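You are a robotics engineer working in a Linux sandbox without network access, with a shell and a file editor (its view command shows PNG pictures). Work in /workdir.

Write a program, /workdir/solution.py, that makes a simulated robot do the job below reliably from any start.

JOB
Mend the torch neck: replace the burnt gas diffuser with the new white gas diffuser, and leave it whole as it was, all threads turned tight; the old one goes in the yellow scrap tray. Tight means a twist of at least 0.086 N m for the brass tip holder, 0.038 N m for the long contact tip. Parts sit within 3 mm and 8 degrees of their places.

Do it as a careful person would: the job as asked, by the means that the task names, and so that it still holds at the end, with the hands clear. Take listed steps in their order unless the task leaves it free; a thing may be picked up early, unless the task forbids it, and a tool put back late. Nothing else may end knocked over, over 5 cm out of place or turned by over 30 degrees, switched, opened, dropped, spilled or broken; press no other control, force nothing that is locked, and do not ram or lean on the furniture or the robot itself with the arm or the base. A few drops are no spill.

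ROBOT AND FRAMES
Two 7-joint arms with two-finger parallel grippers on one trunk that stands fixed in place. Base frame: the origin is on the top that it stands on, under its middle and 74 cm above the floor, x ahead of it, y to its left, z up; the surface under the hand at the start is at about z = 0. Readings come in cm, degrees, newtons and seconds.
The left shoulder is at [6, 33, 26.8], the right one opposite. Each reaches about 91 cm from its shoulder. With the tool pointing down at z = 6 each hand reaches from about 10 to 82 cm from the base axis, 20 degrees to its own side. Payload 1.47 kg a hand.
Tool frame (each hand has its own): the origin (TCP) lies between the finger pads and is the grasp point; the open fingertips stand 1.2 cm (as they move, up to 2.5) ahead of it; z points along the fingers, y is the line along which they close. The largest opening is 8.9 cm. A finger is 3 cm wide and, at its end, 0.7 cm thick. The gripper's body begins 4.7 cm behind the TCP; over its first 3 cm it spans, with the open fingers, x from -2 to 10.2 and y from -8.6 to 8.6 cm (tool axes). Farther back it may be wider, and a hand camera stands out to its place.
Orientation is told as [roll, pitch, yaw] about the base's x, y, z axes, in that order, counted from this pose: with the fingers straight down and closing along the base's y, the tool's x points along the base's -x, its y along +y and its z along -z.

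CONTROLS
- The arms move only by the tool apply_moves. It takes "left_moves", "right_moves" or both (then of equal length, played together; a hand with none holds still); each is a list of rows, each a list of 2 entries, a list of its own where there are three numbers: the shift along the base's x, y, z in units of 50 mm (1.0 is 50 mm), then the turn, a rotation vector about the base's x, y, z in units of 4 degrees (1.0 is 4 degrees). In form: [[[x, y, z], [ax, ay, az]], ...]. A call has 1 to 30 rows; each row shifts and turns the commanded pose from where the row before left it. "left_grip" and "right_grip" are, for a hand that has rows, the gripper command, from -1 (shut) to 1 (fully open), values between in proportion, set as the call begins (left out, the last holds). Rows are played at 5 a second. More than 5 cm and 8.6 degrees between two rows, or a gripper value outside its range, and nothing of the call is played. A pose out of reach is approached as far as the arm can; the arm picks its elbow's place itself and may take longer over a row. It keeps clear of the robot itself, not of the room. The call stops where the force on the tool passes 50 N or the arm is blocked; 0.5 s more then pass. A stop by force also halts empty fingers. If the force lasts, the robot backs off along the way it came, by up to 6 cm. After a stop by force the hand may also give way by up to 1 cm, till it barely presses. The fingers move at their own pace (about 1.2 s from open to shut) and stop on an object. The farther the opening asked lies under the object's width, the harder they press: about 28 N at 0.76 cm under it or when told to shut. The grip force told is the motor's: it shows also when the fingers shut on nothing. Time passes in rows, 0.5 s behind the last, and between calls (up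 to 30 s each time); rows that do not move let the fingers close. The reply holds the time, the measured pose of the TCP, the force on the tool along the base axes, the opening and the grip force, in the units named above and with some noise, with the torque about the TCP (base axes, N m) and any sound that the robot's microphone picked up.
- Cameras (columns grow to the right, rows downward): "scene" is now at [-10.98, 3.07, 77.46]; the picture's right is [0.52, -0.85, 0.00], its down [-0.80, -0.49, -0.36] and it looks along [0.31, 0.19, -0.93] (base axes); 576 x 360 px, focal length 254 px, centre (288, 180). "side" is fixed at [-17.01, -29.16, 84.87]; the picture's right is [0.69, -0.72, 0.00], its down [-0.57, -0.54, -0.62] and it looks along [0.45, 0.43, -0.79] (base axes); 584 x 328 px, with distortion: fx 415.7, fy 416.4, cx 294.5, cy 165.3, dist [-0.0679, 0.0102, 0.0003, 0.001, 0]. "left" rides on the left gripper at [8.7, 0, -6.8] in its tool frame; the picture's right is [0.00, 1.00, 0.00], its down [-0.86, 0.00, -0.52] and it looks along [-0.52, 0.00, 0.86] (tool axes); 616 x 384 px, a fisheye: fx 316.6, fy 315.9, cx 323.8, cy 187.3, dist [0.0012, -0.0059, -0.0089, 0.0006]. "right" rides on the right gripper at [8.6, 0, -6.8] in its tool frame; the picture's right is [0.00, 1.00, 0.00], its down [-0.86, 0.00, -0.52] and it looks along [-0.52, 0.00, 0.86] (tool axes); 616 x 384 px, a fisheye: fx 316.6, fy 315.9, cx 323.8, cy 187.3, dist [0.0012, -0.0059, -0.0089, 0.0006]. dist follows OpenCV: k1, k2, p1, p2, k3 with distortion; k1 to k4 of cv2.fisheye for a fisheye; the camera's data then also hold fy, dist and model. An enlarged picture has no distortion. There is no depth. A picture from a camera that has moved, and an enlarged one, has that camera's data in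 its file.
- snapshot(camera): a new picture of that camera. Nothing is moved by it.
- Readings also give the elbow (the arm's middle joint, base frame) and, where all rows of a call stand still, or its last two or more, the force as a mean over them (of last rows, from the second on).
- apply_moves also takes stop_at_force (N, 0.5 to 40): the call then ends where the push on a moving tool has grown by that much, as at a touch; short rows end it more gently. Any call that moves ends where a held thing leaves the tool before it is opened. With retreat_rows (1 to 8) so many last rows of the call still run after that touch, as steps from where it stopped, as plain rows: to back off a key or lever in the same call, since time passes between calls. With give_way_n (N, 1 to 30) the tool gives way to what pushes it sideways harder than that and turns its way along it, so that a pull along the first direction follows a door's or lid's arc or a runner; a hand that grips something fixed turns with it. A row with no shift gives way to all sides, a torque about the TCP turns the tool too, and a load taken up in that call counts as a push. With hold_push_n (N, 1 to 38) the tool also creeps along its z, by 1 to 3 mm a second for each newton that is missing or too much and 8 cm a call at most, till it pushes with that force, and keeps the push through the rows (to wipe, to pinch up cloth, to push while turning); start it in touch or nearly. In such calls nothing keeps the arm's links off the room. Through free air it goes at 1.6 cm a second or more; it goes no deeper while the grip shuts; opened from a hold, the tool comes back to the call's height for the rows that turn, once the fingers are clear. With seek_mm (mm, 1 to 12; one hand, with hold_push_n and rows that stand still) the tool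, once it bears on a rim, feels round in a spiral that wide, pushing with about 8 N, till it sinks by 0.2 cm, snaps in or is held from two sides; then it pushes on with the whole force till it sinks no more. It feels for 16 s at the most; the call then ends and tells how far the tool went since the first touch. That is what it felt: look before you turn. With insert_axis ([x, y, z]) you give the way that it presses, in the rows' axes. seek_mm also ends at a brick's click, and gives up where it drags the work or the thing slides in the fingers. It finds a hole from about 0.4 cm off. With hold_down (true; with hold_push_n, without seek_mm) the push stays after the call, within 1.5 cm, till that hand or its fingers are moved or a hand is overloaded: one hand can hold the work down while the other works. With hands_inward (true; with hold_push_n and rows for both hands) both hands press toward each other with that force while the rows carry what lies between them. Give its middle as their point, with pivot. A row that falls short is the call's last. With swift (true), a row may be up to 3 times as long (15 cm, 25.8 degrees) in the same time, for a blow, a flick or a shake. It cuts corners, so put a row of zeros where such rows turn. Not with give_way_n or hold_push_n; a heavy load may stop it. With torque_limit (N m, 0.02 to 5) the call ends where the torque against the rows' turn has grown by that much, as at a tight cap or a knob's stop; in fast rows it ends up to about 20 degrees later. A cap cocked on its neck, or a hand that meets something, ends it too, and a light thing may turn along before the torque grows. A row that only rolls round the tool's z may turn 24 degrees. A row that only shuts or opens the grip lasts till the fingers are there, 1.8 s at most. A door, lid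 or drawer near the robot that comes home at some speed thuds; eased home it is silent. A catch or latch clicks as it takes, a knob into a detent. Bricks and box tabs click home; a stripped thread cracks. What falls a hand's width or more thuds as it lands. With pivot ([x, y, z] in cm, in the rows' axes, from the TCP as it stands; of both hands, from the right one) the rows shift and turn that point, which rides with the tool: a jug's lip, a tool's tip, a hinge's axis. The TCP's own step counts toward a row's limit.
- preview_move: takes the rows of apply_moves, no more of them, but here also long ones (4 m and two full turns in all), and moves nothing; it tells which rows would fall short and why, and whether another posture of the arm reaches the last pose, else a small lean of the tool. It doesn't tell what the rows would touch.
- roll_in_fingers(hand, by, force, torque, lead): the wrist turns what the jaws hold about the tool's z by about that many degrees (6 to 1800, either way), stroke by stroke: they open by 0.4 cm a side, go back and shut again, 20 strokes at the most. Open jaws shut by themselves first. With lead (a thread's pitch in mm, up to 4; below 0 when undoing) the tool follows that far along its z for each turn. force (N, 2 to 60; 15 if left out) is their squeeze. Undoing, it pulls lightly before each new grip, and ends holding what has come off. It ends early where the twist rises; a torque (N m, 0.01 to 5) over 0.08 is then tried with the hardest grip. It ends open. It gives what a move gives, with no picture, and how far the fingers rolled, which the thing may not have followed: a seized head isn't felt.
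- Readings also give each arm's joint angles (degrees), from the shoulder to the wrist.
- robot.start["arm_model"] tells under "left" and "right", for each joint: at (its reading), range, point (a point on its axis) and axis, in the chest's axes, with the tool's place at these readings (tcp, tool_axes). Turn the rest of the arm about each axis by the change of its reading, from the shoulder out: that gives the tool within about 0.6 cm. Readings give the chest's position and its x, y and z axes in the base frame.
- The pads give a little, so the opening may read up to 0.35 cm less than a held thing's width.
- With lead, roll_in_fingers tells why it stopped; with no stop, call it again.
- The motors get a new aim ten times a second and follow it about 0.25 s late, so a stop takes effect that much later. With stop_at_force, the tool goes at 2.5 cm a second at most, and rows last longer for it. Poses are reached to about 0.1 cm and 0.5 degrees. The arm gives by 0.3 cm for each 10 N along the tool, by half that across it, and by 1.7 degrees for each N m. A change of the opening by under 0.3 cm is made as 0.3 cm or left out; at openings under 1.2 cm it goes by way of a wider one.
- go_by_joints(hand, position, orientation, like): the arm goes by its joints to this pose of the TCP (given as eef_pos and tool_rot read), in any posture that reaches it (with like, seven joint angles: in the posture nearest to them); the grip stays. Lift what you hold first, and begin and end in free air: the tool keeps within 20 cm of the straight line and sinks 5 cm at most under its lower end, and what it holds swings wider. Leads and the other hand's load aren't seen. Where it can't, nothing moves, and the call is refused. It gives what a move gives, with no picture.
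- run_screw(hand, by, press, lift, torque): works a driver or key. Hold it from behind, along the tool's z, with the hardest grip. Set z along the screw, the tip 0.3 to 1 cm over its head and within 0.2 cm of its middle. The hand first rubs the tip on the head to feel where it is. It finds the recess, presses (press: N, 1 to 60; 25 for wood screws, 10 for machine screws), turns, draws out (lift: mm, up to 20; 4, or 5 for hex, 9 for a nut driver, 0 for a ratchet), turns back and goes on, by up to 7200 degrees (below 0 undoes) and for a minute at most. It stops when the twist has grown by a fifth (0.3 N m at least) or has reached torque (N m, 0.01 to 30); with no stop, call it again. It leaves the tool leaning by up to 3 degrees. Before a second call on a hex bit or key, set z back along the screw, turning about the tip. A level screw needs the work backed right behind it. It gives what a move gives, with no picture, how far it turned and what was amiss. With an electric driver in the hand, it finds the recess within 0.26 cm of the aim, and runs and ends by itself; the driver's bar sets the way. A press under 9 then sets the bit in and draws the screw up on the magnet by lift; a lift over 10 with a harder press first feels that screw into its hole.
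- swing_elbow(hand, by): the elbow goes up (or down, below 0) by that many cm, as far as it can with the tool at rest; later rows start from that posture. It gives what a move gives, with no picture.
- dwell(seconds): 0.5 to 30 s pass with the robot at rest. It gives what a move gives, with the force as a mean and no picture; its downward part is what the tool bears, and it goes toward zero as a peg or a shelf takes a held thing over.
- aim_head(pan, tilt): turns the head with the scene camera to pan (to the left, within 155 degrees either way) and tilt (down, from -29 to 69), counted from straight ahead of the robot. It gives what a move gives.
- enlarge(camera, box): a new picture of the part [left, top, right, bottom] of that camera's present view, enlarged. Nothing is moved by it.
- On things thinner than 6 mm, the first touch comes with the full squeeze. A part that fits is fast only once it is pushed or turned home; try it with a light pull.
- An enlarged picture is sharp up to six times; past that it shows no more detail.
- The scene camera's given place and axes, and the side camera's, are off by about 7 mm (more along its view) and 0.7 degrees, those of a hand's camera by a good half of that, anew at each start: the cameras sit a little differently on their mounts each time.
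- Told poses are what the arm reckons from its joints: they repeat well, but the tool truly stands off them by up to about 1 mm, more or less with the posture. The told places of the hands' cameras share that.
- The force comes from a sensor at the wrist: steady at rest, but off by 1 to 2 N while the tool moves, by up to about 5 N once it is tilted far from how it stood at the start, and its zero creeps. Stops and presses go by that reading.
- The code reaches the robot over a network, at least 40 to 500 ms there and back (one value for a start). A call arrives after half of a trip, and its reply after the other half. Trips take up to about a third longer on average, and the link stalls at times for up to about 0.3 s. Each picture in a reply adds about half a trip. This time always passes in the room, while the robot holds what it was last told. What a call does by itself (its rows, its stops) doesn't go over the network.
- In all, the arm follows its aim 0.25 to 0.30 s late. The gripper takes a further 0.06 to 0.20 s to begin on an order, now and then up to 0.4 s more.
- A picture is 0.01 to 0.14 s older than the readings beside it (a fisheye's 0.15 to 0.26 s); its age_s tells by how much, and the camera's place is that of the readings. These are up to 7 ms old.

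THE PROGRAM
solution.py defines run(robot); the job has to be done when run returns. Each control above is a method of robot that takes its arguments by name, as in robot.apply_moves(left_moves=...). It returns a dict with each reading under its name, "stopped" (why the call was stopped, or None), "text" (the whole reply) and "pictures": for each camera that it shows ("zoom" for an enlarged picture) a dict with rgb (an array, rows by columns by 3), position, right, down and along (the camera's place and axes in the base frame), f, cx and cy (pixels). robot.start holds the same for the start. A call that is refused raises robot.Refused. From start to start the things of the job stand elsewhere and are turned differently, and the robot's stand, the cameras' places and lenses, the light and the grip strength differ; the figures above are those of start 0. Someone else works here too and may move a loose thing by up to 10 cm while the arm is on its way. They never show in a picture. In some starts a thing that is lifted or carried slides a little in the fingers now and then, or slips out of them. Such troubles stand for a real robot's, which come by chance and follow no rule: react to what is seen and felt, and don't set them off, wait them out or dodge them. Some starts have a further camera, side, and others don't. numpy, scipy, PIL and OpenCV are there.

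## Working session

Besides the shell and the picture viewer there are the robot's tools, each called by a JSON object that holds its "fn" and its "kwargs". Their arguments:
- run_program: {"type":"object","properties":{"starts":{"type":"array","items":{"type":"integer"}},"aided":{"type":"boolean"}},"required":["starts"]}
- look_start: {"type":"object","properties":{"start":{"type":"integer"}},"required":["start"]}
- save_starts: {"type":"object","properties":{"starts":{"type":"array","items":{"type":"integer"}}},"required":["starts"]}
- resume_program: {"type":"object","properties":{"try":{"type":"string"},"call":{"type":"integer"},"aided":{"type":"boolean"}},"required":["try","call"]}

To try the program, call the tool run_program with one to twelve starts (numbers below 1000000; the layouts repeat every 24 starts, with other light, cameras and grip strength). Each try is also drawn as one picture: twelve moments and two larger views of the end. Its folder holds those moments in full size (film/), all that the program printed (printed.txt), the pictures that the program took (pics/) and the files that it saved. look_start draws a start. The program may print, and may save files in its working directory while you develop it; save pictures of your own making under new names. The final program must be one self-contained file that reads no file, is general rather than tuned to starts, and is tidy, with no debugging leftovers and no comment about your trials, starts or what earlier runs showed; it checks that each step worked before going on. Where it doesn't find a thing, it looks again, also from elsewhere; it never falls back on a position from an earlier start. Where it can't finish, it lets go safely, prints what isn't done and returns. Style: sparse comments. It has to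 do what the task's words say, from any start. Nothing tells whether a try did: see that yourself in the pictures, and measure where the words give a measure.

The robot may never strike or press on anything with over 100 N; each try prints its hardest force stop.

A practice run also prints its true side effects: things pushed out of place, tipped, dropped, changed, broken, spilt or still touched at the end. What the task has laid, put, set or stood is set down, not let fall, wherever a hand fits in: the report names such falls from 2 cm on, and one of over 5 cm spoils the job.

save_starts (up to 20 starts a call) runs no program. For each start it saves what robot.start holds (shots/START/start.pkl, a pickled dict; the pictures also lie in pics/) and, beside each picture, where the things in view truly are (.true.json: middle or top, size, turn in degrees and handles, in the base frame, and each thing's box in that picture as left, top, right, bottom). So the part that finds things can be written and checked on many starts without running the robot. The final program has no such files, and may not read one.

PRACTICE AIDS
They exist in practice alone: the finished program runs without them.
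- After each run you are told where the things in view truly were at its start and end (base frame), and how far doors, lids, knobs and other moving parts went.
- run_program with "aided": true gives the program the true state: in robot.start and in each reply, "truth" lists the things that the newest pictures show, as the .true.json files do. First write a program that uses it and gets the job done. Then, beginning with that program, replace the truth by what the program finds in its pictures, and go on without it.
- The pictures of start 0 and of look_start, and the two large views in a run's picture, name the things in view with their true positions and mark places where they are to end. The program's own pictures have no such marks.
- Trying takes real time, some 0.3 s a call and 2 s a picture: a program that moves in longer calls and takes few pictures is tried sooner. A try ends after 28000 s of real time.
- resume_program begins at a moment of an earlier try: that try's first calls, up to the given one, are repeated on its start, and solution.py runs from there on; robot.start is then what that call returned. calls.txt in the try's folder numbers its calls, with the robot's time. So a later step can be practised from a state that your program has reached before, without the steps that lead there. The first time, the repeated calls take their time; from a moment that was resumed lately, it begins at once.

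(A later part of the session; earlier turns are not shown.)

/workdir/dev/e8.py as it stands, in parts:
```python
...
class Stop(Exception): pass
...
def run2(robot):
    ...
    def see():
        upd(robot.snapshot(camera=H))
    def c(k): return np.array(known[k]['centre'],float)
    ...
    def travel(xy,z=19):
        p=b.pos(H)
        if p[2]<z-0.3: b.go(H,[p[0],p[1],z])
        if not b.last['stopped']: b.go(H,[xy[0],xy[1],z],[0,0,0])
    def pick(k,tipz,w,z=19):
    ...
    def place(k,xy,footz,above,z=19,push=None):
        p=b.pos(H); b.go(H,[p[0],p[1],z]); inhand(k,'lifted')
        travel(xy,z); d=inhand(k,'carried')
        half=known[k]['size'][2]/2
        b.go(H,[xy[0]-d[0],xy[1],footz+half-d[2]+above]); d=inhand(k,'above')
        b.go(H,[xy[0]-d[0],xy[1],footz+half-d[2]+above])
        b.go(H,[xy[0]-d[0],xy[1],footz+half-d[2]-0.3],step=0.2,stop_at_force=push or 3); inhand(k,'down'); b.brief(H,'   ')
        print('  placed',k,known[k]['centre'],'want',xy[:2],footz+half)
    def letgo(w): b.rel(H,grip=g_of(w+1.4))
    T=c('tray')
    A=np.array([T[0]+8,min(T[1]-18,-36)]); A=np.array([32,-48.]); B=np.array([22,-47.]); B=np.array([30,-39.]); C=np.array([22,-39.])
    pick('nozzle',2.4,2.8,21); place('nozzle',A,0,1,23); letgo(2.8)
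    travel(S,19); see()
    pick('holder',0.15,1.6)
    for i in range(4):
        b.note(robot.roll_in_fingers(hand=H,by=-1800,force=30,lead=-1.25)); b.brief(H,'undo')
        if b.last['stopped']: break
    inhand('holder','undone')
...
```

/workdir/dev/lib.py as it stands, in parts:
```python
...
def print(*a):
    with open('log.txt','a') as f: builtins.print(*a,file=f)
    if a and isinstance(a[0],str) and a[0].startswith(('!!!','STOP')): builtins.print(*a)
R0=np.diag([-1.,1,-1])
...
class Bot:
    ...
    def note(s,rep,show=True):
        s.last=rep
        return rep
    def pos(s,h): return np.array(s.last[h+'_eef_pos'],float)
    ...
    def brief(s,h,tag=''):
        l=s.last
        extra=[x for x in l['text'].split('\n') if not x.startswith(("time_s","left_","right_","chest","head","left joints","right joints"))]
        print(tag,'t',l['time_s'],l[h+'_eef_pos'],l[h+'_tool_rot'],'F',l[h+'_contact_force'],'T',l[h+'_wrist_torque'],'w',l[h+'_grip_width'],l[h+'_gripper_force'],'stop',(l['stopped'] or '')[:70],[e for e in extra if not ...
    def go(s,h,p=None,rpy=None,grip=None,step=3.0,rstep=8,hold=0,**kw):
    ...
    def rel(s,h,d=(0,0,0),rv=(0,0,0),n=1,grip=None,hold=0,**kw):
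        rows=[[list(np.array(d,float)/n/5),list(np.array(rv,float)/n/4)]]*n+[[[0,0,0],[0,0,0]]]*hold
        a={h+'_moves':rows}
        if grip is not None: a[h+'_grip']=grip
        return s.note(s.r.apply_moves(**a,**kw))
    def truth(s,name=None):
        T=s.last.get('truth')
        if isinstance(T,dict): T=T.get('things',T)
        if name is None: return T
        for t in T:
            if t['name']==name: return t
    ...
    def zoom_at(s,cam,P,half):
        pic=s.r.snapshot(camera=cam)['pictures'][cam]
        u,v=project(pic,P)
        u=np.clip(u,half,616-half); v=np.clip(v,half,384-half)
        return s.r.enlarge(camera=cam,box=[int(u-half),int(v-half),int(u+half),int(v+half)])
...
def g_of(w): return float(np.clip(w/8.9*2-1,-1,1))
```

View /workdir/v/a.png

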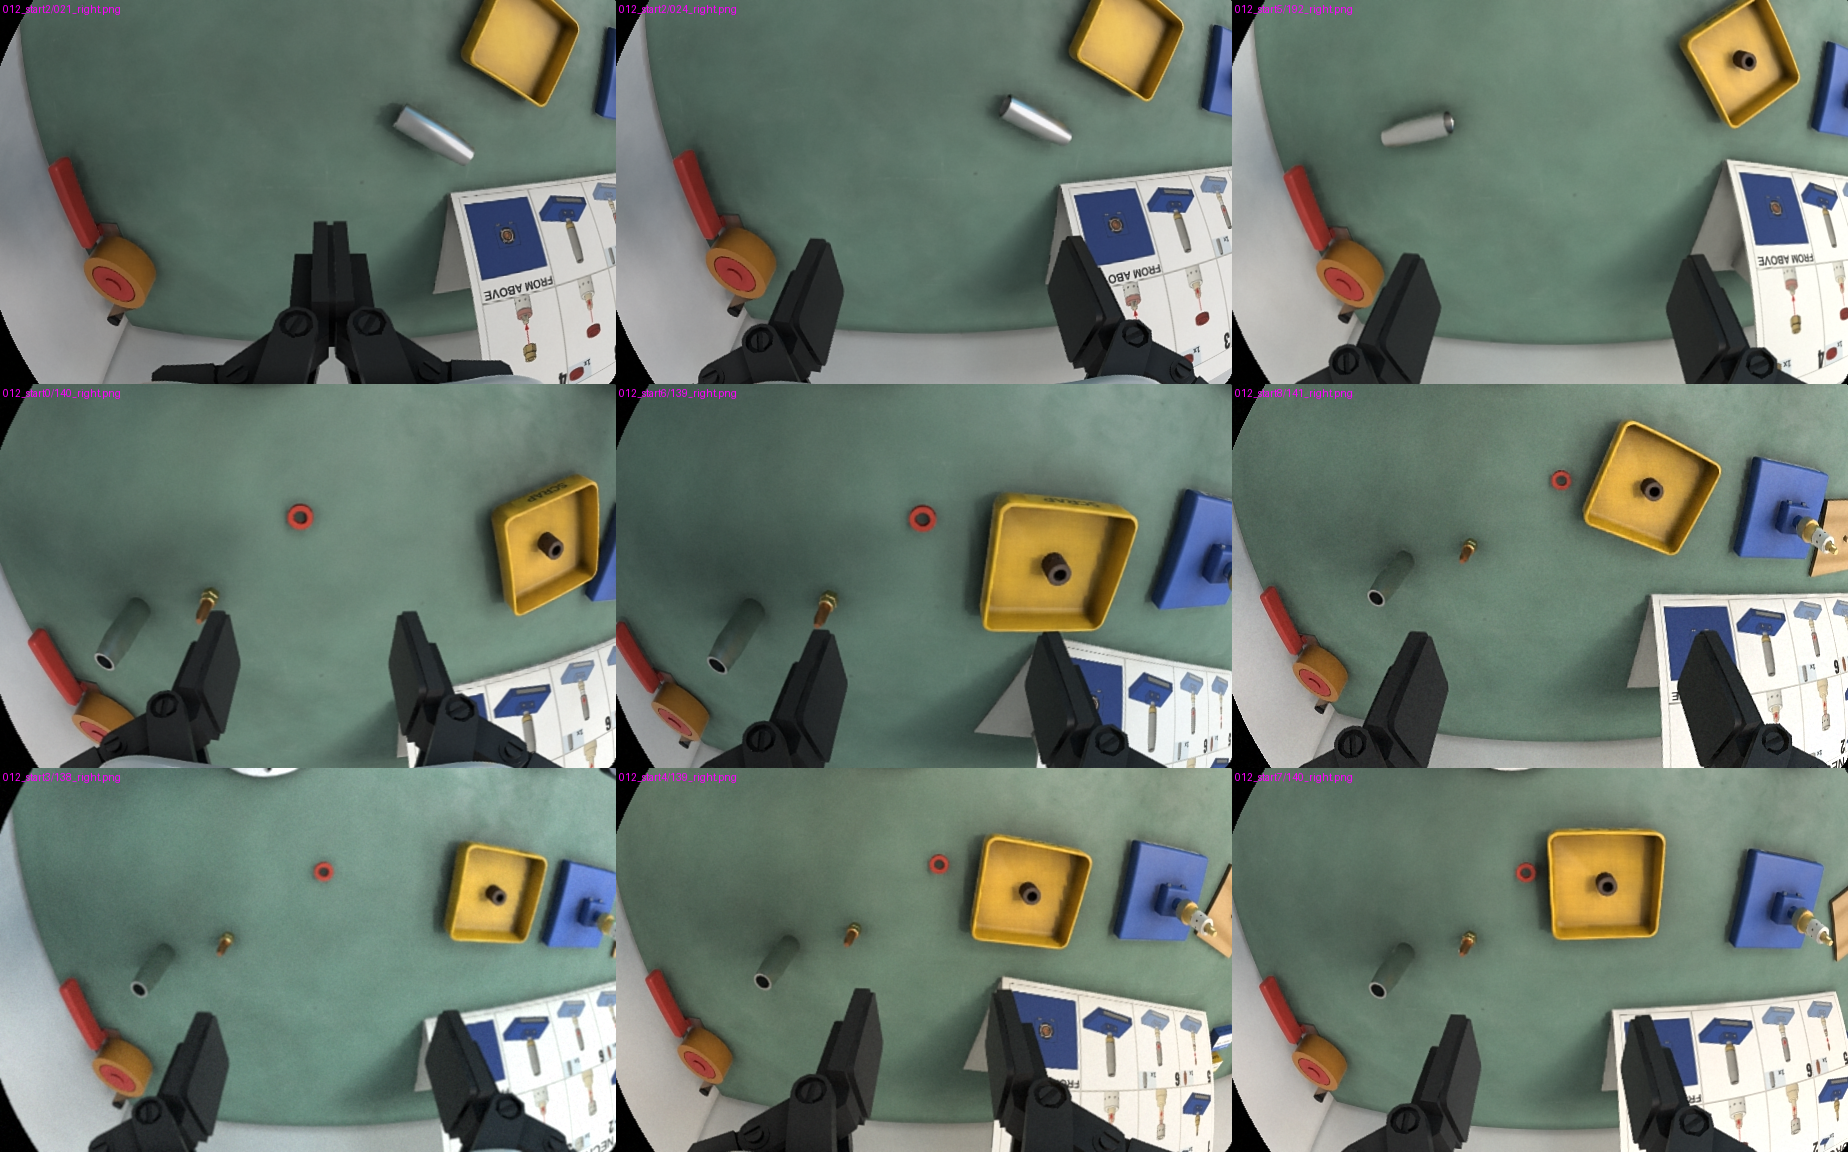

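View /workdir/v/b.png

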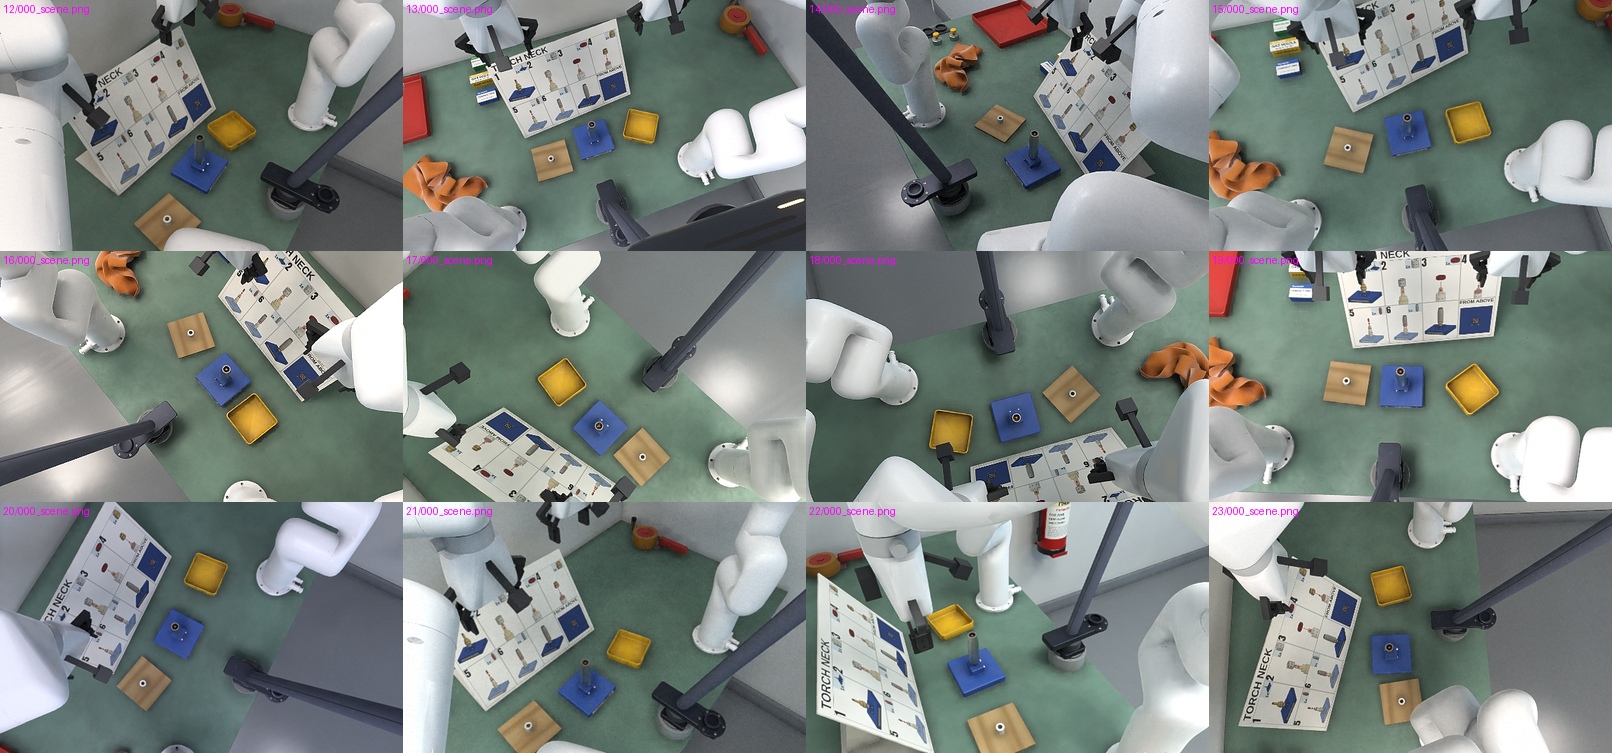

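```bash
cd /workdir; python3 - <<'E'
s=open('dev/e8.py').read()
i=s.index("    T=c('tray')")
s=s[:i]+'''    def shuttle(k,tipz,w,a,bb,n):
        for i in range(n):
            pick(k,tipz,w,19); place(k,bb if i%2==0 else a,0,1,19); letgo(w)
    def safe(f):
        try: f()
        except Stop as e: print('lost',e)
    def f1():
        pick('nozzle',2.4,2.8,21); place('nozzle',[30,-60],0,1,23); letgo(2.8)
        shuttle('nozzle',2.4,2.8,[30,-60],[46,-60],3)
    def f2():
        travel(S,19); see()
        pick('holder',0.15,1.6)
        for i in range(4):
            b.note(robot.roll_in_fingers(hand=H,by=-1800,force=30,lead=-1.25)); b.brief(H,'undo')
            if b.last['stopped']: break
        place('holder',[30,-48],0,1); letgo(1.6)
        shuttle('holder',0.15,1.6,[30,-48],[46,-48],3)
    def f3():
        pick('washer',0.12,2.0); place('washer',[30,-41],0,1); letgo(2)
        shuttle('washer',0.12,2.0,[30,-41],[44,-41],3)
    def f4():
        pick('old',0.6,2.0); place('old',[30,-48],0,1); letgo(2)
        pick('old',0.6,2.0); travel(c('tray')); see(); place('old',c('tray'),0.4,1); letgo(2)
    def f5():
        pick('new',0.6,2.0); place('new',[30,-48],0,1); letgo(2)
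        pick('new',0.6,2.0); place('new',S,7.7,3.8); letgo(2)
    for f in (f1,f2,f3,f4,f5): safe(f)
    p=b.pos(H); b.go(H,[p[0],p[1],23])
'''
open('dev/e10.py','w').write(s)
E
cat dev/lib.py dev/e10.py > solution.py; python3 -m py_compile solution.py
```

```text
(no output)
```

{"fn": "run_program", "kwargs": {"starts": [2,5,9,10,11,12,13,14,15,16,17,18], "aided": true}}

```text
start 2: the program ran to its end; ended at 429 s after 278 calls; force stops 0; side effects: none; picture: runs/014_start2/film.png
truly, at the start (base frame, cm): white gas diffuser middle [25.1, 10.3, 1.9], turned -111.0 degrees; long contact tip middle [24.5, -7.0, 12.9], turned -90.0 degrees; push-on nozzle middle [24.5, -7.0, 10.5], turned -90.0 degrees; scrap tray top [23.5, -27.9, 0.4], turned -111.0 degrees; leaflet middle [49.5, -11.5, 12.8], turned -84.0 degrees; spares board middle [25.1, 10.3, 0.9], turned -111.0 degrees; torch neck stand middle [24.5, -7.0, 5.6], turned -90.0 degrees; contact tip box middle [53.5, 25.0, 1.4], turned -90.0 degrees; gas nozzle box middle [61.5, 25.0, 1.8], turned -90.0 degrees; yellow scrap tray middle [23.5, -27.9, 1.4], turned -111.0 degrees
truly, at the end (base frame, cm): white gas diffuser middle [24.5, -7.0, 8.7], turned -101.0 degrees; red insulating washer middle [44.0, -41.0, 0.3], turned -90.0 degrees; brass tip holder middle [30.0, -48.0, 0.8], turned -91.0 degrees; long contact tip middle [30.0, -48.0, 2.6], turned -91.0 degrees; push-on nozzle middle [46.0, -59.9, 4.0], turned -90.0 degrees; burnt gas diffuser middle [23.5, -27.8, 1.4], turned -75.0 degrees; scrap tray top [23.5, -27.9, 0.4], turned -111.0 degrees; torch neck stand middle [24.5, -7.0, 5.6], turned -90.0 degrees; spares board middle [25.1, 10.3, 0.9], turned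 -111.0 degrees; leaflet middle [49.5, -11.5, 12.8], turned -84.0 degrees; yellow scrap tray middle [23.5, -27.9, 1.4], turned -111.0 degrees; blanket weight middle [25.1, 64.3, 2.3], turned -90.0 degrees; blanket weight middle [32.4, 63.5, 2.3], turned -90.0 degrees; orange spatter blanket middle [24.5, 43.9, 2.3], its own corners [[22.6, 45.0, 0.1], [19.7, 30.6, 2.7], [24.0, 42.9, 6.7], [31.9, 59.5, 0.6]], 24% lying open; weight rack middle [21.5, 72.5, 0.9], turned -90.0 degrees
!!! LOST holder {'name': 'brass tip holder', 'centre': [29.9, -48.1, 0.8], 'size': [1.6, 1.6, 1.6], 'yaw': -93.0, 'tilt': 0, 'foot_top_z': [0.0, 1.6]}
!!! MOVED late washer [ 44.1 -40.9   0.3] [ 37.1 -37.9   0.3]
!!! MOVED washer [ 37.1 -37.9   0.3] [ 35.8 -37.4   0.3]

start 5: the program ran to its end; ended at 519 s after 255 calls; force stops 0; side effects: neck worn on the floor; neck worn was dropped, not set down; picture: runs/014_start5/film.png
truly, at the start (base frame, cm): white gas diffuser middle [24.4, 25.2, 1.9], turned -120.0 degrees; long contact tip middle [24.5, 8.0, 12.9], turned -90.0 degrees; push-on nozzle middle [24.5, 8.0, 10.5], turned -90.0 degrees; scrap tray top [23.6, -11.7, 0.4], turned -51.0 degrees; leaflet middle [46.4, 9.4, 12.8], turned -94.0 degrees; spares board middle [24.4, 25.2, 0.9], turned -120.0 degrees
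truly, at the end (base frame, cm): white gas diffuser middle [24.4, 25.2, 1.9], turned -120.0 degrees; red insulating washer middle [44.1, -41.0, 0.3], turned -71.0 degrees; brass tip holder middle [46.0, -48.0, 0.8], turned -78.0 degrees; long contact tip middle [46.0, -48.0, 2.6], turned -78.0 degrees; push-on nozzle middle [30.2, -62.4, 1.4], turned 6.0 degrees; scrap tray top [23.6, -11.7, 0.4], turned -51.0 degrees; orange spatter blanket middle [24.5, 58.9, 2.3], its own corners [[22.6, 60.0, 0.1], [19.7, 45.6, 2.7], [24.0, 57.9, 6.7], [31.9, 74.5, 0.6]], 24% lying open; yellow scrap tray middle [23.6, -11.7, 1.4], turned -51.0 degrees; blanket weight middle [25.1, 79.3, 2.3], turned -90.0 degrees; blanket weight middle [17.9, 78.5, 2.3], turned -90.0 degrees; blanket weight middle [32.4, 78.5, 2.3], turned -90.0 degrees; blanket weight middle [10.6, 79.3, 2.3], turned -90.0 degrees
!!! LOST nozzle {'name': 'push-on nozzle', 'centre': [30.2, -62.4, 1.4], 'size': [2.8, 2.8, 8.0], 'yaw': 6.0, 'tilt': 90, 'foot_top_z': [-0.5, 3.3]}
!!! MOVED late old [ 30. -48.   1.] [ 22.1 -43.9   1. ]
!!! LOST new {'name': 'white gas diffuser', 'centre': [24.4, 25.2, 1.9], 'size': [2.0, 2.0, 2.0], 'yaw': -120.0, 'tilt': 0, 'foot_top_z': [0.9, 2.9]}

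start 9: the program ran to its end; ended at 471 s after 321 calls; force stops 0; side effects: none; picture: runs/014_start9/film.png
truly, at the start (base frame, cm): white gas diffuser middle [23.6, 15.9, 1.9], turned -108.0 degrees; long contact tip middle [24.5, -2.0, 12.9], turned -90.0 degrees; push-on nozzle middle [24.5, -2.0, 10.5], turned -90.0 degrees; scrap tray top [25.2, -19.5, 0.4], turned -70.0 degrees; leaflet middle [50.4, -3.4, 12.8], turned -109.0 degrees; spares board middle [23.6, 15.9, 0.9], turned -108.0 degrees; yellow scrap tray middle [25.2, -19.5, 1.4], turned -70.0 degrees; torch neck stand middle [24.5, -2.0, 5.6], turned -90.0 degrees; contact tip box middle [53.5, 30.0, 1.4], turned -90.0 degrees
truly, at the end (base frame, cm): white gas diffuser middle [24.5, -1.9, 8.7], turned -106.0 degrees; red insulating washer middle [44.0, -41.1, 0.3], turned -89.0 degrees; brass tip holder middle [46.1, -48.1, 0.8], turned -92.0 degrees; long contact tip middle [46.1, -48.1, 2.6], turned -92.0 degrees; push-on nozzle middle [46.0, -60.2, 4.0], turned -91.0 degrees; burnt gas diffuser middle [25.2, -19.6, 1.4], turned -90.0 degrees; scrap tray top [25.2, -19.5, 0.4], turned -70.0 degrees; torch neck stand middle [24.5, -2.0, 5.6], turned -90.0 degrees; yellow scrap tray middle [25.2, -19.5, 1.4], turned -70.0 degrees; spares board middle [23.6, 15.9, 0.9], turned -108.0 degrees; leaflet middle [50.4, -3.4, 12.8], turned -109.0 degrees; orange spatter blanket middle [24.5, 48.9, 2.3], its own corners [[22.6, 50.0, 0.1], [19.7, 35.6, 2.7], [24.0, 47.9, 6.7], [31.9, 64.5, 0.6]], 24% lying open; blanket weight middle [25.1, 69.3, 2.3], turned -90.0 degrees; blanket weight middle [17.8, 68.5, 2.3], turned -90.0 degrees; blanket weight middle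 [32.3, 68.5, 2.3], turned -90.0 degrees; blanket weight middle [10.6, 69.3, 2.3], turned -90.0 degrees
!!! MOVED late washer [ 30.  -41.1   0.3] [ 34.  -45.5   0.3]

start 10: the program ran to its end; ended at 411 s after 312 calls; force stops 0; side effects: none; picture: runs/014_start10/film.png
truly, at the start (base frame, cm): white gas diffuser middle [25.6, 7.6, 1.9], turned -86.0 degrees; long contact tip middle [24.5, -7.0, 12.9], turned -90.0 degrees; push-on nozzle middle [24.5, -7.0, 10.5], turned -90.0 degrees; scrap tray top [22.3, -27.5, 0.4], turned -80.0 degrees; leaflet middle [48.3, -9.4, 12.8], turned -94.0 degrees; yellow scrap tray middle [22.3, -27.5, 1.4], turned -80.0 degrees; spares board middle [25.6, 7.6, 0.9], turned -86.0 degrees; torch neck stand middle [24.5, -7.0, 5.6], turned -90.0 degrees
truly, at the end (base frame, cm): white gas diffuser middle [24.5, -7.0, 8.7], turned -86.0 degrees; red insulating washer middle [44.0, -41.1, 0.3], turned -69.0 degrees; brass tip holder middle [46.1, -48.1, 0.8], turned -107.0 degrees; long contact tip middle [46.1, -48.1, 2.6], turned -107.0 degrees; push-on nozzle middle [38.7, -56.3, 1.4], turned -134.0 degrees; burnt gas diffuser middle [22.9, -29.3, 1.4], turned -79.0 degrees; scrap tray top [22.3, -27.5, 0.4], turned -80.0 degrees; torch neck stand middle [24.5, -7.0, 5.6], turned -90.0 degrees; spares board middle [25.6, 7.6, 0.9], turned -86.0 degrees; leaflet middle [48.3, -9.4, 12.8], turned -94.0 degrees; yellow scrap tray middle [22.3, -27.5, 1.4], turned -80.0 degrees; blanket weight middle [25.1, 64.3, 2.3], turned -90.0 degrees; blanket weight middle [17.9, 63.5, 2.3], turned -90.0 degrees; blanket weight middle [32.4, 63.5, 2.3], turned -90.0 degrees; orange spatter blanket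 middle [24.5, 43.9, 2.3], its own corners [[22.6, 45.0, 0.1], [19.7, 30.6, 2.7], [24.0, 42.9, 6.7], [31.9, 59.5, 0.6]], 24% lying open; blanket weight middle [10.6, 64.3, 2.3], turned -90.0 degrees
!!! LOST nozzle {'name': 'push-on nozzle', 'centre': [38.7, -56.3, 1.4], 'size': [2.8, 2.8, 8.0], 'yaw': -134.0, 'tilt': 90, 'foot_top_z': [-0.6, 3.3]}

start 11: the program ran to its end; ended at 448 s after 316 calls; force stops 0; side effects: none; picture: runs/014_start11/film.png
truly, at the start (base frame, cm): white gas diffuser middle [28.5, 7.9, 1.9], turned -94.0 degrees; long contact tip middle [24.5, -7.0, 12.9], turned -90.0 degrees; push-on nozzle middle [24.5, -7.0, 10.5], turned -90.0 degrees; scrap tray top [24.2, -24.6, 0.4], turned -108.0 degrees; leaflet middle [50.2, -4.1, 12.8], turned -86.0 degrees; spares board middle [28.5, 7.9, 0.9], turned -94.0 degrees; torch neck stand middle [24.5, -7.0, 5.6], turned -90.0 degrees; contact tip box middle [53.5, 25.0, 1.4], turned -90.0 degrees; yellow scrap tray middle [24.2, -24.6, 1.4], turned -108.0 degrees; gas nozzle box middle [61.5, 25.0, 1.8], turned -90.0 degrees
truly, at the end (base frame, cm): white gas diffuser middle [24.5, -7.1, 8.7], turned -94.0 degrees; red insulating washer middle [44.1, -41.1, 0.3], turned -89.0 degrees; brass tip holder middle [46.1, -48.0, 0.8], turned -92.0 degrees; long contact tip middle [46.1, -48.0, 2.6], turned -92.0 degrees; push-on nozzle middle [46.0, -60.0, 4.0], turned -90.0 degrees; burnt gas diffuser middle [24.2, -24.6, 1.4], turned -90.0 degrees; scrap tray top [24.2, -24.6, 0.4], turned -108.0 degrees; torch neck stand middle [24.5, -7.0, 5.6], turned -90.0 degrees; spares board middle [28.5, 7.9, 0.9], turned -94.0 degrees; yellow scrap tray middle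 [24.2, -24.6, 1.4], turned -108.0 degrees; leaflet middle [50.2, -4.1, 12.8], turned -86.0 degrees; blanket weight middle [25.1, 64.3, 2.3], turned -90.0 degrees; blanket weight middle [32.4, 63.5, 2.3], turned -90.0 degrees; orange spatter blanket middle [24.5, 43.9, 2.3], its own corners [[22.6, 45.0, 0.1], [19.7, 30.6, 2.7], [24.0, 42.9, 6.7], [31.9, 59.5, 0.6]], 24% lying open; weight rack middle [21.5, 72.5, 0.9], turned -90.0 degrees

start 12: the program ran to its end; ended at 430 s after 321 calls; force stops 0; side effects: none; picture: runs/014_start12/film.png
truly, at the start (base frame, cm): white gas diffuser middle [22.5, 21.2, 1.9], turned -101.0 degrees; long contact tip middle [24.5, 3.0, 12.9], turned -90.0 degrees; push-on nozzle middle [24.5, 3.0, 10.5], turned -90.0 degrees; scrap tray top [23.4, -13.5, 0.4], turned -111.0 degrees; leaflet middle [44.6, -0.3, 12.8], turned -98.0 degrees; spares board middle [22.5, 21.2, 0.9], turned -101.0 degrees; contact tip box middle [53.5, 35.0, 1.4], turned -90.0 degrees; yellow scrap tray middle [23.4, -13.5, 1.4], turned -111.0 degrees; torch neck stand middle [24.5, 3.0, 5.6], turned -90.0 degrees; gas nozzle box middle [61.5, 35.0, 1.8], turned -90.0 degrees; orange spatter blanket middle [24.5, 53.9, 2.3], its own corners [[22.6, 55.0, 0.1], [19.7, 40.6, 2.7], [24.0, 52.9, 6.7], [31.9, 69.5, 0.6]], 24% lying open
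truly, at the end (base frame, cm): white gas diffuser middle [24.5, 3.0, 8.7], turned -104.0 degrees; red insulating washer middle [44.0, -41.0, 0.3], turned -89.0 degrees; brass tip holder middle [46.0, -48.0, 0.8], turned -92.0 degrees; long contact tip middle [46.0, -48.0, 2.6], turned -92.0 degrees; push-on nozzle middle [46.0, -59.9, 4.0], turned -89.0 degrees; burnt gas diffuser middle [23.4, -13.5, 1.4], turned -90.0 degrees; scrap tray top [23.4, -13.5, 0.4], turned -111.0 degrees; torch neck stand middle [24.5, 3.0, 5.6], turned -90.0 degrees; leaflet middle [44.6, -0.3, 12.8], turned -98.0 degrees; yellow scrap tray middle [23.4, -13.5, 1.4], turned -111.0 degrees; spares board middle [22.5, 21.2, 0.9], turned -101.0 degrees; orange spatter blanket middle [24.5, 53.9, 2.3], its own corners [[22.6, 55.0, 0.1], [19.7, 40.6, 2.7], [24.0, 52.9, 6.7], [31.9, 69.5, 0.6]], 24% lying open; blanket weight middle [25.1, 74.3, 2.3], turned -90.0 degrees; blanket weight middle [17.9, 73.5, 2.3], turned -90.0 degrees; blanket weight middle [32.4, 73.5, 2.3], turned -90.0 degrees; blanket weight middle [10.6, 74.3, 2.3], turned -90.0 degrees
!!! MOVED late washer [ 44.  -41.    0.3] [ 49.4 -40.3   0.3]

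start 13: the program ran to its end; ended at 440 s after 316 calls; force stops 0; side effects: none; picture: runs/014_start13/film.png
truly, at the start (base frame, cm): white gas diffuser middle [22.1, 13.8, 1.9], turned -91.0 degrees; long contact tip middle [24.5, -2.0, 12.9], turned -90.0 degrees; push-on nozzle middle [24.5, -2.0, 10.5], turned -90.0 degrees; scrap tray top [23.3, -19.4, 0.4], turned -123.0 degrees; leaflet middle [44.4, 0.9, 12.8], turned -84.0 degrees; yellow scrap tray middle [23.3, -19.4, 1.4], turned -123.0 degrees; torch neck stand middle [24.5, -2.0, 5.6], turned -90.0 degrees; spares board middle [22.1, 13.8, 0.9], turned -91.0 degrees
truly, at the end (base frame, cm): white gas diffuser middle [24.5, -1.9, 8.7], turned -91.0 degrees; red insulating washer middle [43.9, -41.0, 0.3], turned -89.0 degrees; brass tip holder middle [45.9, -48.0, 0.8], turned -91.0 degrees; long contact tip middle [45.9, -48.0, 2.6], turned -91.0 degrees; push-on nozzle middle [46.1, -60.1, 4.0], turned -90.0 degrees; burnt gas diffuser middle [23.3, -19.3, 1.4], turned -91.0 degrees; scrap tray top [23.3, -19.4, 0.4], turned -123.0 degrees; torch neck stand middle [24.5, -2.0, 5.6], turned -90.0 degrees; leaflet middle [44.4, 0.9, 12.8], turned -84.0 degrees; spares board middle [22.1, 13.8, 0.9], turned -91.0 degrees; yellow scrap tray middle [23.3, -19.4, 1.4], turned -123.0 degrees; orange spatter blanket middle [24.5, 48.9, 2.3], its own corners [[22.6, 50.0, 0.1], [19.7, 35.6, 2.7], [24.0, 47.9, 6.7], [31.9, 64.5, 0.6]], 24% lying open; blanket weight middle [25.1, 69.3, 2.3], turned -90.0 degrees; blanket weight middle [17.8, 68.5, 2.3], turned -90.0 degrees; blanket weight middle [32.3, 68.5, 2.3], turned -90.0 degrees; blanket weight middle [10.6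, 69.3, 2.3], turned -90.0 degrees

start 14: the program ran to its end; ended at 462 s after 322 calls; force stops 0; side effects: none; picture: runs/014_start14/film.png
truly, at the start (base frame, cm): white gas diffuser middle [24.9, 17.1, 1.9], turned -66.0 degrees; long contact tip middle [24.5, -2.0, 12.9], turned -90.0 degrees; push-on nozzle middle [24.5, -2.0, 10.5], turned -90.0 degrees; scrap tray top [25.6, -24.8, 0.4], turned -88.0 degrees; leaflet middle [46.9, 0.0, 12.8], turned -99.0 degrees; torch neck stand middle [24.5, -2.0, 5.6], turned -90.0 degrees; spares board middle [24.9, 17.1, 0.9], turned -66.0 degrees; yellow scrap tray middle [25.6, -24.8, 1.4], turned -88.0 degrees; contact tip box middle [53.5, 30.0, 1.4], turned -90.0 degrees
truly, at the end (base frame, cm): white gas diffuser middle [24.5, -2.0, 8.7], turned -75.0 degrees; red insulating washer middle [44.0, -41.0, 0.3], turned -90.0 degrees; brass tip holder middle [46.1, -48.0, 0.8], turned -91.0 degrees; long contact tip middle [46.1, -48.0, 2.6], turned -91.0 degrees; push-on nozzle middle [46.0, -60.0, 4.0], turned -84.0 degrees; burnt gas diffuser middle [25.7, -24.8, 1.4], turned -81.0 degrees; scrap tray top [25.6, -24.8, 0.4], turned -88.0 degrees; torch neck stand middle [24.5, -2.0, 5.6], turned -90.0 degrees; leaflet middle [46.9, 0.0, 12.8], turned -99.0 degrees; spares board middle [24.9, 17.1, 0.9], turned -66.0 degrees; yellow scrap tray middle [25.6, -24.8, 1.4], turned -88.0 degrees; orange spatter blanket middle [24.5, 48.9, 2.3], its own corners [[22.6, 50.0, 0.1], [19.7, 35.6, 2.7], [24.0, 47.9, 6.7], [31.9, 64.5, 0.6]], 24% lying open; blanket weight middle [25.1, 69.3, 2.3], turned -90.0 degrees; blanket weight middle [17.8, 68.5, 2.3], turned -90.0 degrees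; blanket weight middle [32.3, 68.5, 2.3], turned -90.0 degrees; weight rack middle [21.5, 77.5, 0.9], turned -90.0 degrees
!!! MOVED late washer [ 44.1 -41.    0.3] [ 37.6 -36.3   0.3]
!!! MOVED washer [ 37.6 -36.3   0.3] [ 36.1 -35.2   0.3]

start 15: the program ran to its end; ended at 410 s after 298 calls; force stops 0; side effects: none; picture: runs/014_start15/film.png
truly, at the start (base frame, cm): white gas diffuser middle [23.4, 16.0, 1.9], turned -115.0 degrees; long contact tip middle [24.5, -2.0, 12.9], turned -90.0 degrees; push-on nozzle middle [24.5, -2.0, 10.5], turned -90.0 degrees; scrap tray top [23.3, -20.2, 0.4], turned -87.0 degrees; leaflet middle [49.8, -4.6, 12.8], turned -73.0 degrees; spares board middle [23.4, 16.0, 0.9], turned -115.0 degrees; torch neck stand middle [24.5, -2.0, 5.6], turned -90.0 degrees; yellow scrap tray middle [23.3, -20.2, 1.4], turned -87.0 degrees; contact tip box middle [53.5, 30.0, 1.4], turned -90.0 degrees; gas nozzle box middle [61.5, 30.0, 1.8], turned -90.0 degrees
truly, at the end (base frame, cm): white gas diffuser middle [24.5, -1.9, 8.7], turned -106.0 degrees; red insulating washer middle [44.1, -41.0, 0.3], turned -90.0 degrees; brass tip holder middle [38.5, -34.9, 0.8], turned 18.0 degrees; long contact tip middle [39.1, -33.2, 0.6], turned 18.0 degrees; push-on nozzle middle [46.1, -59.9, 4.0], turned -90.0 degrees; burnt gas diffuser middle [23.4, -20.2, 1.4], turned -90.0 degrees; scrap tray top [23.3, -20.2, 0.4], turned -87.0 degrees; torch neck stand middle [24.5, -2.0, 5.6], turned -90.0 degrees; yellow scrap tray middle [23.3, -20.2, 1.4], turned -87.0 degrees; spares board middle [23.4, 16.0, 0.9], turned -115.0 degrees; leaflet middle [49.8, -4.6, 12.8], turned -73.0 degrees; orange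 spatter blanket middle [24.5, 48.9, 2.3], its own corners [[22.6, 50.0, 0.1], [19.7, 35.6, 2.7], [24.0, 47.9, 6.7], [31.9, 64.5, 0.6]], 24% lying open; blanket weight middle [25.1, 69.3, 2.3], turned -90.0 degrees; blanket weight middle [17.8, 68.5, 2.3], turned -90.0 degrees; blanket weight middle [32.3, 68.5, 2.3], turned -90.0 degrees; blanket weight middle [10.6, 69.3, 2.3], turned -90.0 degrees
!!! LOST holder {'name': 'brass tip holder', 'centre': [38.5, -34.9, 0.8], 'size': [1.6, 1.6, 1.6], 'yaw': 18.0, 'tilt': 97, 'foot_top_z': [-0.2, 1.8]}
!!! MOVED late washer [ 44.  -41.    0.3] [ 49.7 -42.8   0.3]

start 16: the program ran to its end; ended at 504 s after 316 calls; force stops 0; side effects: none; picture: runs/014_start16/film.png
truly, at the start (base frame, cm): white gas diffuser middle [26.1, 15.2, 1.9], turned -111.0 degrees; long contact tip middle [24.5, -2.0, 12.9], turned -90.0 degrees; push-on nozzle middle [24.5, -2.0, 10.5], turned -90.0 degrees; scrap tray top [23.0, -16.2, 0.4], turned -93.0 degrees; leaflet middle [48.9, -1.9, 12.8], turned -94.0 degrees; spares board middle [26.1, 15.2, 0.9], turned -111.0 degrees; torch neck stand middle [24.5, -2.0, 5.6], turned -90.0 degrees; yellow scrap tray middle [23.0, -16.2, 1.4], turned -93.0 degrees; contact tip box middle [53.5, 30.0, 1.4], turned -90.0 degrees; gas nozzle box middle [61.5, 30.0, 1.8], turned -90.0 degrees
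truly, at the end (base frame, cm): white gas diffuser middle [24.5, -1.9, 8.7], turned -111.0 degrees; red insulating washer middle [44.0, -41.0, 0.3], turned -90.0 degrees; brass tip holder middle [46.1, -48.0, 0.8], turned -91.0 degrees; long contact tip middle [46.1, -48.0, 2.6], turned -91.0 degrees; push-on nozzle middle [45.9, -60.1, 4.0], turned -90.0 degrees; burnt gas diffuser middle [23.0, -16.2, 1.4], turned -89.0 degrees; scrap tray top [23.0, -16.2, 0.4], turned -93.0 degrees; torch neck stand middle [24.5, -2.0, 5.6], turned -90.0 degrees; yellow scrap tray middle [23.0, -16.2, 1.4], turned -93.0 degrees; leaflet middle [48.9, -1.9, 12.8], turned -94.0 degrees; spares board middle [26.1, 15.2, 0.9], turned -111.0 degrees; orange spatter blanket middle [24.5, 48.9, 2.3], its own corners [[22.6, 50.0, 0.1], [19.7, 35.6, 2.7], [24.0, 47.9, 6.7], [31.9, 64.5, 0.6]], 24% lying open; blanket weight middle [25.1, 69.3, 2.3], turned -90.0 degrees; blanket weight middle [17.8, 68.5, 2.3], turned -90.0 degrees; blanket weight middle [32.3, 68.5, 2.3], turned -90.0 degrees; blanket weight middle [10.6, 69.3, 2.3], turned -90.0 degrees

start 17: the program ran to its end; ended at 477 s after 316 calls; force stops 0; side effects: none; picture: runs/014_start17/film.png
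truly, at the start (base frame, cm): white gas diffuser middle [22.1, 12.8, 1.9], turned -94.0 degrees; long contact tip middle [24.5, -2.0, 12.9], turned -90.0 degrees; push-on nozzle middle [24.5, -2.0, 10.5], turned -90.0 degrees; scrap tray top [22.6, -19.7, 0.4], turned -99.0 degrees; leaflet middle [45.8, -5.1, 12.8], turned -80.0 degrees; yellow scrap tray middle [22.6, -19.7, 1.4], turned -99.0 degrees; torch neck stand middle [24.5, -2.0, 5.6], turned -90.0 degrees; spares board middle [22.1, 12.8, 0.9], turned -94.0 degrees
truly, at the end (base frame, cm): white gas diffuser middle [24.5, -1.9, 8.7], turned -112.0 degrees; red insulating washer middle [44.1, -41.0, 0.3], turned -89.0 degrees; brass tip holder middle [46.1, -48.0, 0.8], turned -106.0 degrees; long contact tip middle [46.1, -48.0, 2.6], turned -106.0 degrees; push-on nozzle middle [46.1, -60.1, 4.0], turned -90.0 degrees; burnt gas diffuser middle [22.6, -19.6, 1.4], turned -100.0 degrees; scrap tray top [22.6, -19.7, 0.4], turned -99.0 degrees; torch neck stand middle [24.5, -2.0, 5.6], turned -90.0 degrees; leaflet middle [45.8, -5.1, 12.8], turned -80.0 degrees; spares board middle [22.1, 12.8, 0.9], turned -94.0 degrees; yellow scrap tray middle [22.6, -19.7, 1.4], turned -99.0 degrees; orange spatter blanket middle [24.5, 48.9, 2.3], its own corners [[22.6, 50.0, 0.1], [19.7, 35.6, 2.7], [24.0, 47.9, 6.7], [31.9, 64.5, 0.6]], 24% lying open; blanket weight middle [25.1, 69.3, 2.3], turned -90.0 degrees; blanket weight middle [17.8, 68.5, 2.3], turned -90.0 degrees; blanket weight middle [32.3, 68.5, 2.3], turned -90.0 degrees; weight rack middle [21.5, 77.5, 0.9], turned -90.0 degrees

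start 18: the program ran to its end; ended at 532 s after 316 calls; force stops 0; side effects: none; picture: runs/014_start18/film.png
truly, at the start (base frame, cm): white gas diffuser middle [22.3, 15.4, 1.9], turned -63.0 degrees; long contact tip middle [24.5, -2.0, 12.9], turned -90.0 degrees; push-on nozzle middle [24.5, -2.0, 10.5], turned -90.0 degrees; scrap tray top [23.6, -20.6, 0.4], turned -114.0 degrees; leaflet middle [44.1, 2.9, 12.8], turned -90.0 degrees; yellow scrap tray middle [23.6, -20.6, 1.4], turned -114.0 degrees; torch neck stand middle [24.5, -2.0, 5.6], turned -90.0 degrees; spares board middle [22.3, 15.4, 0.9], turned -63.0 degrees; contact tip box middle [53.5, 30.0, 1.4], turned -90.0 degrees
truly, at the end (base frame, cm): white gas diffuser middle [24.4, -2.0, 8.7], turned -60.0 degrees; red insulating washer middle [44.1, -41.0, 0.3], turned -91.0 degrees; brass tip holder middle [46.0, -48.0, 0.8], turned -93.0 degrees; long contact tip middle [46.0, -48.0, 2.6], turned -93.0 degrees; push-on nozzle middle [46.1, -60.0, 4.0], turned -90.0 degrees; burnt gas diffuser middle [23.6, -20.7, 1.4], turned -90.0 degrees; scrap tray top [23.6, -20.6, 0.4], turned -114.0 degrees; torch neck stand middle [24.5, -2.0, 5.6], turned -90.0 degrees; leaflet middle [44.1, 2.9, 12.8], turned -90.0 degrees; spares board middle [22.3, 15.4, 0.9], turned -63.0 degrees; yellow scrap tray middle [23.6, -20.6, 1.4], turned -114.0 degrees; orange spatter blanket middle [24.5, 48.9, 2.3], its own corners [[22.6, 50.0, 0.1], [19.7, 35.6, 2.7], [24.0, 47.9, 6.7], [31.9, 64.5, 0.6]], 24% lying open; blanket weight middle [25.1, 69.3, 2.3], turned -90.0 degrees; blanket weight middle [17.8, 68.5, 2.3], turned -90.0 degrees; blanket weight middle [32.3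, 68.5, 2.3], turned -90.0 degrees; blanket weight middle [10.6, 69.3, 2.3], turned -90.0 degrees
```

```bash
cd /workdir; cat > st.py <<'E'
import re,glob,numpy as np,sys
for f in sorted(glob.glob(sys.argv[1])):
    base=None; out=[]; n=0
    for l in open(f):
        m=re.match(r'\s+inhand (\w+) (\w+) \[(.*?)\] tilt (\d+) w (\S+) (\S+) t (\S+)',l)
        if not m: continue
        k,tag,d,tilt,w=m[1],m[2],np.array(m[3].split(),float),int(m[4]),float(m[5])
        if tag in('gripped',): base=(d,tilt); n+=1; continue
        if np.abs(d-base[0]).max()>0.21 or abs(tilt-base[1])>2:
            out.append(f'   #{n} {k} {tag} d={np.round(d-base[0],2)} tilt {base[1]}->{tilt} w {w} t {m[7]}'); base=(d,tilt)
    print(f,n); print('\n'.join(out)) if out else None
E
python3 st.py 'runs/014_*/log.txt'
```

```text
runs/014_start10/log.txt 16
   #4 nozzle carried d=[ -7.71   4.1  -16.31] tilt 0->97 w 0.0 t 80.0
   #14 old above d=[0.   0.06 0.23] tilt 0->0 w 1.88 t 358.4
runs/014_start11/log.txt 16
runs/014_start12/log.txt 16
   #2 nozzle above d=[-0.03  0.05 -1.02] tilt 0->0 w 2.76 t 42.6
runs/014_start13/log.txt 16
runs/014_start14/log.txt 16
   #16 new carried d=[0.05 0.1  0.3 ] tilt 0->0 w 1.88 t 451.0
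runs/014_start15/log.txt 15
   #6 holder lifted d=[-0.05  0.02 -0.38] tilt 0->1 w 1.55 t 215.1
   #7 holder carried d=[  7.18  13.02 -16.29] tilt 0->94 w 0.0 t 235.2
runs/014_start16/log.txt 16
runs/014_start17/log.txt 16
runs/014_start18/log.txt 16
runs/014_start2/log.txt 14
   #6 holder lifted d=[ 1.000e-02  2.000e-02 -1.347e+01] tilt 0->0 w 0.0 t 231.8
   #11 old down d=[-0.09 -0.03  1.09] tilt 0->0 w 1.88 t 351.3
   #13 new above d=[ 0.04 -0.01  0.24] tilt 0->0 w 1.92 t 399.9
runs/014_start5/log.txt 13
   #2 nozzle lifted d=[  0.22  -2.21 -16.69] tilt 0->90 w 0.0 t 59.2
runs/014_start9/log.txt 16
   #15 new above d=[ 0.07 -0.21  0.01] tilt 0->0 w 1.92 t 439.6
```

```bash
cd /workdir; cat > dev/e11.py <<'E'
def run(robot):
    b=Bot(robot); D=[]
    S=np.array(b.truth('push-on nozzle')['centre']); S[2]=0
    def shot(h,P,half,tag):
        b.rel(h,hold=1)
        r=b.zoom_at(h,P,half); z=r['pictures']['zoom']
        D.append(dict(tag=tag,hand=h,cam=z,last={k:v for k,v in b.last.items() if k not in('pictures',)},truth=r['truth']))
        pickle.dump(D,open('data.pkl','wb'))
    def full(h,tag):
        r=robot.snapshot(camera=h)
        D.append(dict(tag=tag,hand=h,cam=r['pictures'][h],last={k:v for k,v in b.last.items() if k not in('pictures',)},truth=r['truth']))
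    for h in ('left','right'):
        p=b.pos(h); b.go(h,[p[0],p[1],max(p[2],35)])
    top=S+[0,0,14.5]
    for h,o,sg in (('left','right',1),('right','left',-1)):
        b.go(o,[30,-50*sg,35],[0,0,0])
        b.go(h,top+[0,0,20]); full(h,'over')
        for d,yaw in (((0,0,14),0),((3,6,6),0),((3,-6,6),0),((0,0,3.5),0),((0,0,3.5),90),((0,0,3.5),179),((0,0,14),179),((0,0,14),90),((5,0,3.5),0),((-2,0,2.5),0)):
            b.go(h,top+d,[0,0,yaw*sg]); shot(h,top,52,'cal')
        b.go(h,top+[0,0,20])
    # side views by the left camera
    def aim(h,C,yaw,tilt):
        R=Rot.from_euler('z',yaw,degrees=True).as_matrix()@Rot.from_euler('y',-tilt,degrees=True).as_matrix()@R0
        p=np.array(C)-R@[8.7,0,-6.8]
        rpy=Rot.from_matrix(R@R0.T).as_euler('xyz',degrees=True)
        b.go(h,[p[0],p[1],25],rpy); b.go(h,p,rpy); b.go(h,p,rpy); b.brief(h,'aim')
    H='right'
    b.go(H,[30,-25,30])
    b.go('left',S+[0,22,30],[0,0,-60])
    aim('left',S+[0,21,10],-90,45)
    def side(tag,zs=(10.5,)):
        for z in zs: shot('left',S+[0,0,z],52,tag)
    full('left','side'); side('s_nozzle',(12,8,4))
    b.go(H,S+[0,0,22],grip=g_of(4.5)); b.go(H,S+[0,0,12.5]); b.rel(H,grip=-1); shot('left',S+[0,0,16],120,'grip_nozzle'); shot(H,S+[0,0,10.5],100,'in_nozzle')
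    b.go(H,S+[0,0,23]); b.go(H,[34,-50,23]); b.go(H,[34,-50,7]); b.rel(H,d=[0,0,-2],n=10,stop_at_force=3); b.rel(H,grip=g_of(4.5)); b.go(H,[34,-50,22])
    side('s_stack',(12,8))
    b.go(H,S+[0,0,22],grip=g_of(3)); b.go(H,S+[0,0,13]); b.go(H,S+[0,0,13]); b.rel(H,grip=-1); side('s_gripholder',(12,)); shot('left',S+[0,0,18],140,'grip_holder')
    b.rel(H,grip=g_of(3)); b.go(H,S+[0,0,13],[0,0,-90]); b.rel(H,grip=-1); side('s_gripholder90',(12,));shot('left',S+[0,0,18],140,'grip_holder90')
    for i in range(4):
        b.note(robot.roll_in_fingers(hand=H,by=-1800,force=30,lead=-1.25))
        if b.last['stopped']: break
    b.go(H,S+[0,0,18]);b.go(H,S+[0,0,18],[0,0,0]); shot(H,S+[0,0,16.5],90,'in_holder')
    side('s_washer')
    def put(xy,w):
        b.go(H,[xy[0],xy[1],19]); b.go(H,[xy[0],xy[1],4]); b.rel(H,d=[0,0,-2],n=10,stop_at_force=3); b.rel(H,grip=g_of(w+1.4)); b.go(H,[xy[0],xy[1],19])
    put([32,-38],1.6)
    b.go(H,S+[0,0,19],grip=g_of(3.4)); b.go(H,S+[0,0,12.4]);b.go(H,S+[0,0,12.4]); b.rel(H,grip=-1); b.go(H,S+[0,0,18]); shot(H,S+[0,0,15.5],70,'in_washer'); side('s_diff')
    put([40,-38],2)
    b.go(H,S+[0,0,19],grip=g_of(3.4)); b.go(H,S+[0,0,11]);b.go(H,S+[0,0,11]); b.rel(H,grip=-1); b.go(H,S+[0,0,18]); shot(H,S+[0,0,15.5],70,'in_old'); side('s_stem',(9,)); shot(H,S+[0,0,9],60,'stem')
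    put([46,-38],2)
    for w in (8.9,4,0):
        for yaw in (0,-90):
            b.go(H,S+[0,-3,14.5],[0,0,yaw],grip=g_of(w)); b.rel(H,grip=g_of(w)); full('left',f'gripper {w} {yaw}')
    b.go(H,[30,-30,22],[0,0,0],grip=1)
    for P,hf in (([34,-50,8],90),([32,-38,3],52),([40,-38,0.6],52),([46,-38,2],52)):
        b.go(H,np.array(P)+[0,0,13]);b.go(H,np.array(P)+[1,0,6]); shot(H,np.array(P)-[0,0,P[2]/2],hf,'table'); b.go(H,np.array(P)+[0,0,13])
    pickle.dump(D,open('data.pkl','wb'))
E
cat dev/lib.py dev/e11.py > solution.py; python3 -m py_compile solution.py
```

```text
(no output)
```

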